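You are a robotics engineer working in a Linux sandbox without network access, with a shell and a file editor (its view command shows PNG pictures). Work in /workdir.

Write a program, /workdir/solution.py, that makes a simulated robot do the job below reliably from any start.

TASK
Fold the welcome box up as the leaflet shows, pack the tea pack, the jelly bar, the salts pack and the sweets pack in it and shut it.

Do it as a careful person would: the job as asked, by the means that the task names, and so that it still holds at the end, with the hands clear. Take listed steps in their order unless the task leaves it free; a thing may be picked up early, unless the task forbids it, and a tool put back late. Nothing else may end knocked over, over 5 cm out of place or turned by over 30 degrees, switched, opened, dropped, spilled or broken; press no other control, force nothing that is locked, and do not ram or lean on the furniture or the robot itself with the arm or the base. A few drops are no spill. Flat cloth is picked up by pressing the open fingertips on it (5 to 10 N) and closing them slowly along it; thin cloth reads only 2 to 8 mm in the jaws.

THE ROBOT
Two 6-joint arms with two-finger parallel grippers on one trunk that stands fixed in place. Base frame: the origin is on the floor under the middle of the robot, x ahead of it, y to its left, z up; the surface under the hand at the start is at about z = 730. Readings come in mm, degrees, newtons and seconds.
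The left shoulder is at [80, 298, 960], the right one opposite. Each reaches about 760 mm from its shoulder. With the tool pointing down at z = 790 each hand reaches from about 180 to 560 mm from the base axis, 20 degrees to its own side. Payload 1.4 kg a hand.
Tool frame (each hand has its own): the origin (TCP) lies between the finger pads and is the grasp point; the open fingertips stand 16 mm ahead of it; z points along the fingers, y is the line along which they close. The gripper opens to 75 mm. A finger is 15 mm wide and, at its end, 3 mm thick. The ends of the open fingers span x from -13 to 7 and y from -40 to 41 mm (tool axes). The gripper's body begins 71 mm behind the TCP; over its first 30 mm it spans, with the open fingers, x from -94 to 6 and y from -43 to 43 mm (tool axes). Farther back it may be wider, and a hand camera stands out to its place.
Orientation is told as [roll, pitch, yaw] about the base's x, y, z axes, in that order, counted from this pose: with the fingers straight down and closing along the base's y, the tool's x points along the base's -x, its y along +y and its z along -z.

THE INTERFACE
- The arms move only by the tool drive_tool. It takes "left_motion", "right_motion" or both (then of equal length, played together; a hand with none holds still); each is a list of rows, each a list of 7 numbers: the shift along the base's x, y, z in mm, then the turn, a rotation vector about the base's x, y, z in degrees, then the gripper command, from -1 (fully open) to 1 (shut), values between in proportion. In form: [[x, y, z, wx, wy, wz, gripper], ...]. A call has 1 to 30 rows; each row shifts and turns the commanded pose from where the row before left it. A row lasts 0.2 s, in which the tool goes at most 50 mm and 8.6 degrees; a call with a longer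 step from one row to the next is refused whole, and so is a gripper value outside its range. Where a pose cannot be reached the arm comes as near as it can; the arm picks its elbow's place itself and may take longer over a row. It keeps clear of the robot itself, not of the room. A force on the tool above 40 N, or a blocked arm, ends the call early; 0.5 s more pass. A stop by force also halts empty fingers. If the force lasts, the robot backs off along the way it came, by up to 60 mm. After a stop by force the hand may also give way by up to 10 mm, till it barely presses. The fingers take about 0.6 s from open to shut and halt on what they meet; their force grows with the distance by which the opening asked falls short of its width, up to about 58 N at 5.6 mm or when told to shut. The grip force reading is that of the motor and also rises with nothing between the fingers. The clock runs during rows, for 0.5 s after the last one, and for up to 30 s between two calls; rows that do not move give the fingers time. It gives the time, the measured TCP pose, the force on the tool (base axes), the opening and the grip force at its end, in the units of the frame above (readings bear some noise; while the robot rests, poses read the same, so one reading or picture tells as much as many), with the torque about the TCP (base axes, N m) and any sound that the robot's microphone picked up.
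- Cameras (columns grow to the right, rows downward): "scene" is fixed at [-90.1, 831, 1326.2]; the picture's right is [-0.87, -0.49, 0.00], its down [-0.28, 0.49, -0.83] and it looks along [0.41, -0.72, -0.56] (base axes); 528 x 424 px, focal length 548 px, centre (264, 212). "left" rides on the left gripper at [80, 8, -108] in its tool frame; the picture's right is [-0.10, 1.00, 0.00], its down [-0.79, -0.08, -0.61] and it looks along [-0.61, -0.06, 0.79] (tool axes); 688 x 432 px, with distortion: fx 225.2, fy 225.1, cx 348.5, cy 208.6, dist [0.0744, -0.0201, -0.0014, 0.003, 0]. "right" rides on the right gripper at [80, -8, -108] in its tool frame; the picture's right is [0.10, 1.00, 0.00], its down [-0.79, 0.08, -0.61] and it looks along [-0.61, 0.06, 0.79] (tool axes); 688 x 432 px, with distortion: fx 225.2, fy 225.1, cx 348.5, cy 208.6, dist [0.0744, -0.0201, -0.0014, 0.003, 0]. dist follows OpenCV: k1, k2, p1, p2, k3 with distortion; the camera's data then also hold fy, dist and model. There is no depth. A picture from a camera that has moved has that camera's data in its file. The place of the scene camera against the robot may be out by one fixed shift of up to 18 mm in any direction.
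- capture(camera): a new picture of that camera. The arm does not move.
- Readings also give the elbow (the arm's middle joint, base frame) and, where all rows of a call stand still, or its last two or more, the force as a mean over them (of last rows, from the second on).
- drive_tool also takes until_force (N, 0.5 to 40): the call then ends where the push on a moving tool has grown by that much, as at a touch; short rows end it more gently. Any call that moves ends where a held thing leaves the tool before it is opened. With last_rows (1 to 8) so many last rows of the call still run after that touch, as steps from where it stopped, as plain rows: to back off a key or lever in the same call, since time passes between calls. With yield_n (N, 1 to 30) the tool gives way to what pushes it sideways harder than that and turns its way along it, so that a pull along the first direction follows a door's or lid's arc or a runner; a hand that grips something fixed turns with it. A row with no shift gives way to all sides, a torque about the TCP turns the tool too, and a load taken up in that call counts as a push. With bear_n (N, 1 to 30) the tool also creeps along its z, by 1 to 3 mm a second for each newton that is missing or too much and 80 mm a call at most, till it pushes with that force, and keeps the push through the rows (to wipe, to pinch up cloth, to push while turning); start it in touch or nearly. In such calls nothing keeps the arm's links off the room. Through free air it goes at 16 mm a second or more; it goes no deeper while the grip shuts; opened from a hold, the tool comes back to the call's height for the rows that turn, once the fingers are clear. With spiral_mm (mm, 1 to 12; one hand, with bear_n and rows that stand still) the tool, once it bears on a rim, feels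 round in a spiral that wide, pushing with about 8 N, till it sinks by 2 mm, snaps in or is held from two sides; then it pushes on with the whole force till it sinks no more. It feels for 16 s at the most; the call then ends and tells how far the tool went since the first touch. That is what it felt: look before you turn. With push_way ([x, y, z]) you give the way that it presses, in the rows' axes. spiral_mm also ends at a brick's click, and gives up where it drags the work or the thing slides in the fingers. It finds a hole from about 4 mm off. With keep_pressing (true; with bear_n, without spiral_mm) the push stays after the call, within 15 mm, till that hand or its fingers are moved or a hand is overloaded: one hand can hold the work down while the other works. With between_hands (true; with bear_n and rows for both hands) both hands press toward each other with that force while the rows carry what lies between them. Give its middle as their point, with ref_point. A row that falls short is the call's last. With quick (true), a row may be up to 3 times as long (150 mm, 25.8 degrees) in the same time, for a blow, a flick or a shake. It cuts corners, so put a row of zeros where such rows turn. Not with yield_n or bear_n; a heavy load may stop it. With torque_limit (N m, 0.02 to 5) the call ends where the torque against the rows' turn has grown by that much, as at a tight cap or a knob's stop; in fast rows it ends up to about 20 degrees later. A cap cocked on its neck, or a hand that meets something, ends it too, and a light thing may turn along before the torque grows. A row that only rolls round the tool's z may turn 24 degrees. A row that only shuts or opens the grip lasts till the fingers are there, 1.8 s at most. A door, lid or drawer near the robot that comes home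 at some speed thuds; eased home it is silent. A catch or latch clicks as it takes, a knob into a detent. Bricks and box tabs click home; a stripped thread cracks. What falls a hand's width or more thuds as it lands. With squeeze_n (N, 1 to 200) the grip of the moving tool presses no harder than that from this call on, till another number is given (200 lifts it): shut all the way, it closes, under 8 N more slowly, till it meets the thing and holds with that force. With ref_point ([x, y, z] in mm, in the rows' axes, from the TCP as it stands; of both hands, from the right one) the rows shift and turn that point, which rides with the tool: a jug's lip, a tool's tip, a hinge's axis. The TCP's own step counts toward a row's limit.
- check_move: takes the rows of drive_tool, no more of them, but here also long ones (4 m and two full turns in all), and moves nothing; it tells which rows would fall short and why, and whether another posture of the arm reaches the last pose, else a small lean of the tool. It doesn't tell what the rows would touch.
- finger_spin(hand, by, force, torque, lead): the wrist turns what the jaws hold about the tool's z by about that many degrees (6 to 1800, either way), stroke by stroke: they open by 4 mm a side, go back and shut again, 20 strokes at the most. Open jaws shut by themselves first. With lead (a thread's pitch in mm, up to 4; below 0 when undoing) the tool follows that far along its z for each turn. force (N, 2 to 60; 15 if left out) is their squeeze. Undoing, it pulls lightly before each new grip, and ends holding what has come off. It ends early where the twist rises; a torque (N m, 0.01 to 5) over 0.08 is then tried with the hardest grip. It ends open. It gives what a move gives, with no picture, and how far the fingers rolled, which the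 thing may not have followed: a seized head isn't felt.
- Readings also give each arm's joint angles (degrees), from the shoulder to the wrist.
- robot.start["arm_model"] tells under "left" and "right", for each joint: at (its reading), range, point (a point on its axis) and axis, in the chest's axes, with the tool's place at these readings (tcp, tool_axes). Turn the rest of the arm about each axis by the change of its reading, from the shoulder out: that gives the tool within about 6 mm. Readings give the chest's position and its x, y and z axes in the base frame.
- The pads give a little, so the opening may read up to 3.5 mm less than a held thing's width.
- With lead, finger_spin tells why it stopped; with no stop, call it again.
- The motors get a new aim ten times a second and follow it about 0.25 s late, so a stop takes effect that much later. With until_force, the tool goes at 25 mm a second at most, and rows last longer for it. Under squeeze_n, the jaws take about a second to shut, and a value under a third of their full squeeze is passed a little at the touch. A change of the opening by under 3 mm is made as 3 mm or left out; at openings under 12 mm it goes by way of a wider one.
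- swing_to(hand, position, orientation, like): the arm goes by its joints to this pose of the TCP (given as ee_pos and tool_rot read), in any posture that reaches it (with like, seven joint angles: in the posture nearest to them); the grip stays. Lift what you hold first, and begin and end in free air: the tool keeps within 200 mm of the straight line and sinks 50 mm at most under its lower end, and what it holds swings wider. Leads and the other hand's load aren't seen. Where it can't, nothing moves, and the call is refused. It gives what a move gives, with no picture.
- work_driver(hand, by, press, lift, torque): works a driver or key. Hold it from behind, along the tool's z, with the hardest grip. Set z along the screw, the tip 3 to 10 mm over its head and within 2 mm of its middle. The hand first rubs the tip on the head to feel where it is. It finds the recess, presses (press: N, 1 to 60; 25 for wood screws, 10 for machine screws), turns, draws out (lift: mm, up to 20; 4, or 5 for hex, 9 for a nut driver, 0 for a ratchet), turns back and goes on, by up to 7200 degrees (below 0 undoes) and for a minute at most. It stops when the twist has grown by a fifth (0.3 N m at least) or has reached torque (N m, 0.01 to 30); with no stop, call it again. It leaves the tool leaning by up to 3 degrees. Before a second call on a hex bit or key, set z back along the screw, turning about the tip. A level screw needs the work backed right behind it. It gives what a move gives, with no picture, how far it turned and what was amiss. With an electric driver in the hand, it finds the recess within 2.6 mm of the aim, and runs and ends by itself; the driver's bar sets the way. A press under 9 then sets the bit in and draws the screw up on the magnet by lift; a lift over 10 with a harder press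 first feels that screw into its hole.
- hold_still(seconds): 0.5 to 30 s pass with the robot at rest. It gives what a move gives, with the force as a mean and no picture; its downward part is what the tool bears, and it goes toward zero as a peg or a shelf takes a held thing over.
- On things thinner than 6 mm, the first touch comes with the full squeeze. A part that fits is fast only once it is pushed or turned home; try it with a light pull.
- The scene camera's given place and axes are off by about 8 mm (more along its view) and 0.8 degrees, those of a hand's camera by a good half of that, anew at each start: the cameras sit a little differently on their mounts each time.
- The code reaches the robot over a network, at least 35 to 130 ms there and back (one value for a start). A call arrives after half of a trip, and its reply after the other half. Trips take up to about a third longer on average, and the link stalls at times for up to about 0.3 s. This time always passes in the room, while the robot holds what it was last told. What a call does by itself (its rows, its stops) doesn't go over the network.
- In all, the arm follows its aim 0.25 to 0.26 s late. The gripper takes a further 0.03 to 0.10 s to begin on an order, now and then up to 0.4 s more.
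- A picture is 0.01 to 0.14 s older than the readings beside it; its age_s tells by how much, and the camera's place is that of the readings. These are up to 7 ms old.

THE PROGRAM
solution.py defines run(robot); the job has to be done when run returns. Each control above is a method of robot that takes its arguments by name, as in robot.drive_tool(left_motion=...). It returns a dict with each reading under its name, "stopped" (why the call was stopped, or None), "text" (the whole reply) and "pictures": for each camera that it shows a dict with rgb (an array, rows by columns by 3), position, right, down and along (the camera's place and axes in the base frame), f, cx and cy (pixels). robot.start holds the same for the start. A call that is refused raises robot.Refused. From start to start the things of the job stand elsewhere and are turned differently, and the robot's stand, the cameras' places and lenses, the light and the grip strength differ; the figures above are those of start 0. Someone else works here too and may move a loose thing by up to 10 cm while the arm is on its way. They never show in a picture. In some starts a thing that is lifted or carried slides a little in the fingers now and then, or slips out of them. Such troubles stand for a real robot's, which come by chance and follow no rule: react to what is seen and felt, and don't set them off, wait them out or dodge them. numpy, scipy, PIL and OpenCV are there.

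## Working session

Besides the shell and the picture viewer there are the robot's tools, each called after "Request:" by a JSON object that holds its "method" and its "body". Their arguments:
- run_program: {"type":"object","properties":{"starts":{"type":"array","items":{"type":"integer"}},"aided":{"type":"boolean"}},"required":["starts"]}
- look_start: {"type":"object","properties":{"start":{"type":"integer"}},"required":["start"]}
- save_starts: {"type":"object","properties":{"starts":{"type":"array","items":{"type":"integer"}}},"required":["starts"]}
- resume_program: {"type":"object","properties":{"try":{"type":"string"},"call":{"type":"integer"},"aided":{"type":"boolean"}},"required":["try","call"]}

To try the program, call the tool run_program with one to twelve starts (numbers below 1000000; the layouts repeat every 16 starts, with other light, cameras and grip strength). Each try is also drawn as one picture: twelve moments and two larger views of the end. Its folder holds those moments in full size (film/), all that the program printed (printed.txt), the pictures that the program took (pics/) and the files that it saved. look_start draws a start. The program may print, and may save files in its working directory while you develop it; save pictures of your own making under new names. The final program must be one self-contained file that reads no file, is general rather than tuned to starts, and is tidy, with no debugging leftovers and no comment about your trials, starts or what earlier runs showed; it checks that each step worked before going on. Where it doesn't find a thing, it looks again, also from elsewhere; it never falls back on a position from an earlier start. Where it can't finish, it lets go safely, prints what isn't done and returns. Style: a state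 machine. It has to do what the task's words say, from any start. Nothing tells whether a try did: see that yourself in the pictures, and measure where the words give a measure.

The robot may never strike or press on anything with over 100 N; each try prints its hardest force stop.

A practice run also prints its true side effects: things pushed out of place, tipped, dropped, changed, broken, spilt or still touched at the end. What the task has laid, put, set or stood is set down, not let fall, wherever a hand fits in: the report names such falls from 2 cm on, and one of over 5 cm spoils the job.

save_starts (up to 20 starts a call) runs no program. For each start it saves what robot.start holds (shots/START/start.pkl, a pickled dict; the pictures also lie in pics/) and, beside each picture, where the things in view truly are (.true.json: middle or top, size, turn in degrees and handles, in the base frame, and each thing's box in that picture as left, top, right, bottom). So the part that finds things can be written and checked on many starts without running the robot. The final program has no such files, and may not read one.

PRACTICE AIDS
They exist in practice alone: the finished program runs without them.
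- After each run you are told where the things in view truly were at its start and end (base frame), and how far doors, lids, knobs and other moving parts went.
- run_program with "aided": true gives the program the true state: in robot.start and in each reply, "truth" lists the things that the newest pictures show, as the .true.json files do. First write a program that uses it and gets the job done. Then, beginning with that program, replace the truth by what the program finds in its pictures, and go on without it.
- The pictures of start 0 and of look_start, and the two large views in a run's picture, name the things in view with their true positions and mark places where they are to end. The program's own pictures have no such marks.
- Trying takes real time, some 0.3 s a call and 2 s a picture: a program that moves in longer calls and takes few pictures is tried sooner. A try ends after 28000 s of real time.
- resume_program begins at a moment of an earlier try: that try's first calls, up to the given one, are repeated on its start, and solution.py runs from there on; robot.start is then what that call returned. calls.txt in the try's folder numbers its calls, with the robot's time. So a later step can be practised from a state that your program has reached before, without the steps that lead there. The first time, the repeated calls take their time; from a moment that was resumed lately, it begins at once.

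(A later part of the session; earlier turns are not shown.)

```bash
cd /workdir; ls; ls w src; wc -l src/* w/steps2.py w/aid.py w/dry.py; cat src/a_geometry.py src/d_motion.py
```

```text
pics
runs
shots
solution.py
src
start0
w
src:
a_geometry.py
b_carton.py
c_vision.py
d_motion.py

w:
__pycache__
aid.py
cal.pkl
dev.py
dry.py
film.py
fit3.pkl
geo.py
leaf.png
lib.py
matplotlib_free.py
o.sh
scenes0.png
scenes1.png
sh.py
sheet.py
show.sh
steps.py
steps2.py
summ.py
t.png
t1.py
t10.py
t11.py
t12.py
t13.py
t14.py
t15.py
t16.py
t2.png
t2.py
t3.py
t4.py
t5.py
t6.py
t7.py
t8.py
t9.py
vis0.py
  108 src/a_geometry.py
  110 src/b_carton.py
  287 src/c_vision.py
  177 src/d_motion.py
  424 w/steps2.py
   97 w/aid.py
   98 w/dry.py
 1301 total
import re

import cv2
import numpy as np
from scipy import ndimage
from scipy.spatial.transform import Rotation

LEFT, RIGHT = 1, -1
SIDES = (LEFT, RIGHT)
NAME = {LEFT: "left", RIGHT: "right"}
X, Y, Z = np.eye(3)
TOOL_DOWN = np.diag([-1.0, 1.0, -1.0])


class Trouble(Exception):
    """A step can't be finished."""


# ----------------------------------------------------------------------------- geometry

def vec(*values):
    return np.array(values, float)


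def sind(angle):
    return np.sin(np.radians(angle))


def cosd(angle):
    return np.cos(np.radians(angle))


def wrap(angle, period=360.0):
    return (angle + period / 2) % period - period / 2


def turn(vector):
    """Rotation matrix of a rotation vector in degrees."""
    return cv2.Rodrigues(np.radians(np.asarray(vector, float)))[0]


def turn_vector(matrix):
    return Rotation.from_matrix(matrix).as_rotvec(degrees=True)


def attitude(yaw=0.0, pitch=0.0, ahead=0.0, out=0.0):
    """Axes of the left tool: pitched toward its camera, turned by yaw, then leaning to +x and +y."""
    return turn((-out, ahead, 0)) @ turn(yaw * Z) @ turn(-pitch * Y) @ TOOL_DOWN


# ----------------------------------------------------------------------------- arm

JOINTS = [0, 1, 3, 4, 5, 6]
OPEN = 75.0
TIP, SEEN_TIP = vec(6.5, 0, 14.5), vec(7, 0, 12.5)
STIFFNESS = np.radians(vec(80, 80, 80, 10, 10, 10)) * 1000


class Arm:
    """Kinematics of one arm, its latest readings and what it was last told."""

    def __init__(self, side, start):
        self.side, self.name = side, NAME[side]
        model, chest = start["arm_model"][self.name], np.array(start["chest position"])
        self.zero = np.array(model["at"])[JOINTS]
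        self.limits = np.array(model["range"])[JOINTS]
        self.points = np.array(model["point"])[JOINTS] + chest
        axes = np.array(model["axis"])[JOINTS]
        self.axes = axes / np.linalg.norm(axes, axis=1)[:, None]
        self.home = np.array(model["tcp"]) + chest
        self.home_axes = Rotation.from_matrix(np.array(model["tool_axes"]).T).as_matrix()
        self.read(start)
        self.told, self.told_width = self.pose, self.width

    def read(self, reply):
        self.joints = np.array(reply[self.name + "_joint angles"])[JOINTS]
        angles = Rotation.from_euler("xyz", reply[self.name + "_tool_rot"], degrees=True)
        self.pose = np.array(reply[self.name + "_ee_pos"]), angles.as_matrix() @ TOOL_DOWN
        self.force = np.array(reply[self.name + "_contact_force"])
        self.width = reply[self.name + "_gripper_width"]

    def chain(self, joints):
        """TCP, tool axes, and the axis and a point of each joint."""
        frame, shift, axes, points = np.eye(3), np.zeros(3), [], []
        for axis, point, angle in zip(self.axes, self.points, joints - self.zero):
            axes.append(frame @ axis)
            points.append(frame @ point + shift)
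            frame = frame @ turn(axis * angle)
            shift = points[-1] - frame @ point
        return frame @ self.home + shift, frame @ self.home_axes, np.array(axes), np.array(points)

    def solve(self, tcp, frame, joints):
        """Joint angles for a pose, from a nearby guess, and how far they miss it."""
        weight = vec(1, 1, 1, 3, 3, 3)
        for _ in range(40):
            at, at_frame, axes, points = self.chain(joints)
            miss = np.r_[tcp - at, turn_vector(frame @ at_frame.T)] * weight
            if np.abs(miss).max() < 0.1:
                break
            jac = np.vstack([np.radians(np.cross(axes, at - points)).T, axes.T]) * weight[:, None]
            step = np.linalg.solve(jac.T @ jac + 0.05 * np.eye(6), jac.T @ miss)
            joints = np.clip(joints + step * min(1, 20 / np.abs(step).max()), *self.limits.T)
        return joints, np.linalg.norm(miss)

    def sag_levers(self, joints):
        """Level distance (in units of 100 mm) of the hand's weight from each joint's axis."""
        tcp, frame, axes, points = self.chain(joints)
        return np.sum(np.cross(tcp + frame @ vec(-35, 0, -110) - points, -Z) * axes, axis=1) / 100


# ----------------------------------------------------------------------------- moving

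MIRROR = np.diag([1.0, -1.0, 1.0])
ROW_TIME, CALL_ROWS = 0.2, 30


class Goal:
    """Where a point of the tool (its anchor) truly is to be, and the force that it is to press with there."""

    def __init__(self, point, frame, width, anchor=TIP, push=(0, 0, 0)):
        self.point, self.frame, self.width = np.array(point, float), frame, width
        self.anchor, self.push = np.array(anchor, float), np.array(push, float)

    @property
    def tcp(self):
        return self.point - self.frame @ self.anchor

    def shifted(self, by=(0, 0, 0), width=None, push=(0, 0, 0)):
        return Goal(self.point + by, self.frame, self.width if width is None else width, self.anchor, push)


class Hands:
    """Moves the arms to goals and keeps the belief up to date."""

    def __init__(self, robot):
        self.robot = robot
        self.arms = {side: Arm(side, robot.start) for side in SIDES}
        self.belief = Belief(self.arms, table=730.0)
        self.balance = {}
        self.goal = {side: self.here(side) for side in SIDES}

    def here(self, side, anchor=TIP):
        tcp, frame = self.belief.true_pose(side)
        return Goal(tcp + frame @ anchor, frame, self.arms[side].told_width, anchor)

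    def at(self, side, point, frame, width, finger=0, push=(0, 0, 0), anchor=TIP):
        """A goal in the carton's frame (z from the table), given for the left hand and mirrored for the right."""
        place, flip = self.belief.place, np.eye(3) if side == LEFT else MIRROR
        axes = turn(place[3] * Z) @ flip
        return Goal(place[:3] + axes @ point - CARD / 2 * Z, axes @ frame @ flip, width,
                    flip @ (anchor + finger * width / 2 * Y), axes @ push)

    def local(self, side, point):
        """The inverse of at, for a point."""
        place = self.belief.place
        return (point - place[:3] + CARD / 2 * Z) @ turn(place[3] * Z) * vec(1, side, 1)

    def plan(self, side, goals):
        """The poses that the arm has to be told for these goals, and the worst miss among them."""
        arm, poses, worst = self.arms[side], [], 0.0
        joints = arm.joints
        for goal in goals:
            true, miss = arm.solve(goal.tcp, goal.frame, joints)
            joints = true - self.belief.joint_error(side, true - self.belief.joint_error(side, true))
            _, _, axes, pivots = arm.chain(true)
            told = joints + np.cross(axes, goal.point - pivots) @ goal.push / STIFFNESS
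            worst = max(worst, miss + 3 * np.abs(told - np.clip(told, *arm.limits.T)).max())
            poses.append((*arm.chain(told)[:2], goal.width))
        return poses, worst

    def reaches(self, side, *goals):
        return self.plan(side, goals)[1] < 1

    def move(self, paths, speed=180.0, spin=42.0, rest=0, persist=3, **options):
        """Play paths = {side: goal or goals}; paths of equal length keep in step. False if it was cut short."""
        paths = {side: path if isinstance(path, list) else [path] for side, path in paths.items()}
        legs = {}
        for side, path in paths.items():
            poses, arm = self.plan(side, path)[0], self.arms[side]
            legs[side] = [(b[0] - a[0], turn_vector(b[1] @ a[1].T), a[2], b[2])
                          for a, b in zip([(*arm.told, arm.told_width)] + poses, poses)]
        counts = {side: [int(np.ceil(max(np.linalg.norm(leg[0]) / speed, np.linalg.norm(leg[1]) / spin,
                                         abs(leg[3] - leg[2]) / 125, 0.01) / ROW_TIME)) for leg in legs[side]]
                  for side in paths}
        if len({len(path) for path in paths.values()}) == 1:
            counts = dict.fromkeys(paths, np.max(list(counts.values()), axis=0))
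        rows = {side: [[*(shift / count), *(rotation / count), 1 - 2 * np.clip(width / OPEN, 0, 1)]
                       for (shift, rotation, first, last), count in zip(legs[side], counts[side])
                       for width in np.linspace(first, last, count + 1)[1:]] for side in paths}
        length = max(map(len, rows.values())) + rest
        for side in paths:
            rows[side] += [[0.0] * 6 + rows[side][-1][6:]] * (length - len(rows[side]))
            self.goal[side] = paths[side][-1]
        for first in range(0, length, CALL_ROWS):
            if self.drive({side: rows[side][first:first + CALL_ROWS] for side in paths}, options):
                continue
            self.press_again([side for side in SIDES if side not in paths])
            if not (self.let_slip and persist):
                return False
            row = first + int(re.search(r"row (\d+)", self.let_slip).group(1))
            left = {side: path[min(np.searchsorted(np.cumsum(counts[side]), row), len(path) - 1):]
                    for side, path in paths.items()}
            return self.move(left, speed, spin, rest, persist - 1, **options)
        return True

    def press_again(self, sides):
        """A stop takes the push off a hand that holds the carton down."""
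        for side in sides:
            goal = self.goal[side]
            if self.was_stopped and np.linalg.norm(goal.push) > 1:
                self.move({side: goal}, speed=100, persist=0)

    def drive(self, rows, options):
        """One call of drive_tool; False if it was stopped or fell short."""
        motions = {NAME[side] + "_motion": np.array(rows[side], float).tolist() for side in rows}
        reply = self.note(self.robot.drive_tool(**motions, **options))
        self.was_stopped = bool(reply["stopped"])
        self.let_slip = reply["stopped"] if "left the tool" in (reply["stopped"] or "") else None
        short = [side for side in rows if NAME[side] + " hand out of reach" in reply["text"]]
        for side, arm in self.arms.items():
            for row in rows.get(side, []):
                arm.told = arm.told[0] + row[:3], turn(row[3:6]) @ arm.told[1]
                arm.told_width = (1 - row[6]) * OPEN / 2
            if self.was_stopped:
                arm.told = arm.pose
        for side in rows:
            if side in short or self.was_stopped and not self.let_slip:
                self.regain(side)
        return not (short or self.was_stopped)

    def note(self, reply):
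        for arm in self.arms.values():
            arm.read(reply)
        self.reply = reply
        return reply

    def regain(self, side):
        """After a stop the commanded pose is unknown: come free, and give the arm its pose anew."""
        arm = self.arms[side]
        row = [*(-12 * arm.pose[1][:, 2]), 0, 0, 0, 1 - 2 * arm.told_width / OPEN]
        self.note(self.robot.drive_tool(**{arm.name + "_motion": np.array([row] * 2).tolist()}))
        arm.told = arm.pose
        try:
            self.note(self.robot.swing_to(hand=arm.name, position=self.reply[arm.name + "_ee_pos"],
                                          orientation=self.reply[arm.name + "_tool_rot"],
                                          like=self.reply[arm.name + "_joint angles"]))
        except self.robot.Refused:
            pass
        self.goal[side] = self.here(side)

    def miss(self, side):
        """Where the anchor of the latest goal truly is, from that goal."""
        return self.here(side, self.goal[side].anchor).point - self.goal[side].point

    def settle(self, side, tolerance=1.5):
        """Make up for what friction in the joints has left of the way."""
        goal, extra = self.goal[side], np.zeros(3)
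        for _ in range(2):
            miss = self.miss(side)
            if np.linalg.norm(miss) < tolerance:
                break
            extra -= miss
            self.move({side: goal.shifted(extra)})
            self.goal[side] = goal

    def picture(self, side):
        data = self.robot.capture(camera=NAME[side])["pictures"][NAME[side]]
        picture = Picture(data, self.balance.get(side))
        self.belief.aim(side, picture)
        return picture

    def look(self, side):
        """Take a picture and learn from it where the hand and the carton are."""
        picture = self.picture(side)
        picture.agree, picture.total = self.belief.fit(side, picture)
        if self.arms[side].width > 40 and picture.agree > 40:
            self.belief.fit_fingertips(side, picture)
        if side not in self.balance and picture.agree > 100:
            floor = np.array([(x, y, 0) for x in range(-45, 46, 10) for y in range(-75, 76, 10)])
            floor = floor @ turn(self.belief.place[3] * Z).T + self.belief.place[:3]
            pixels = picture.project(floor[picture.shows(floor) & ~self.belief.behind_hands(picture, floor)])
            if len(pixels) > 30:
                gains = BROWN / np.median([sample(picture.raw[..., k], pixels) for k in range(3)], axis=1)
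                self.balance[side] = gains / gains[1]
        return picture
```

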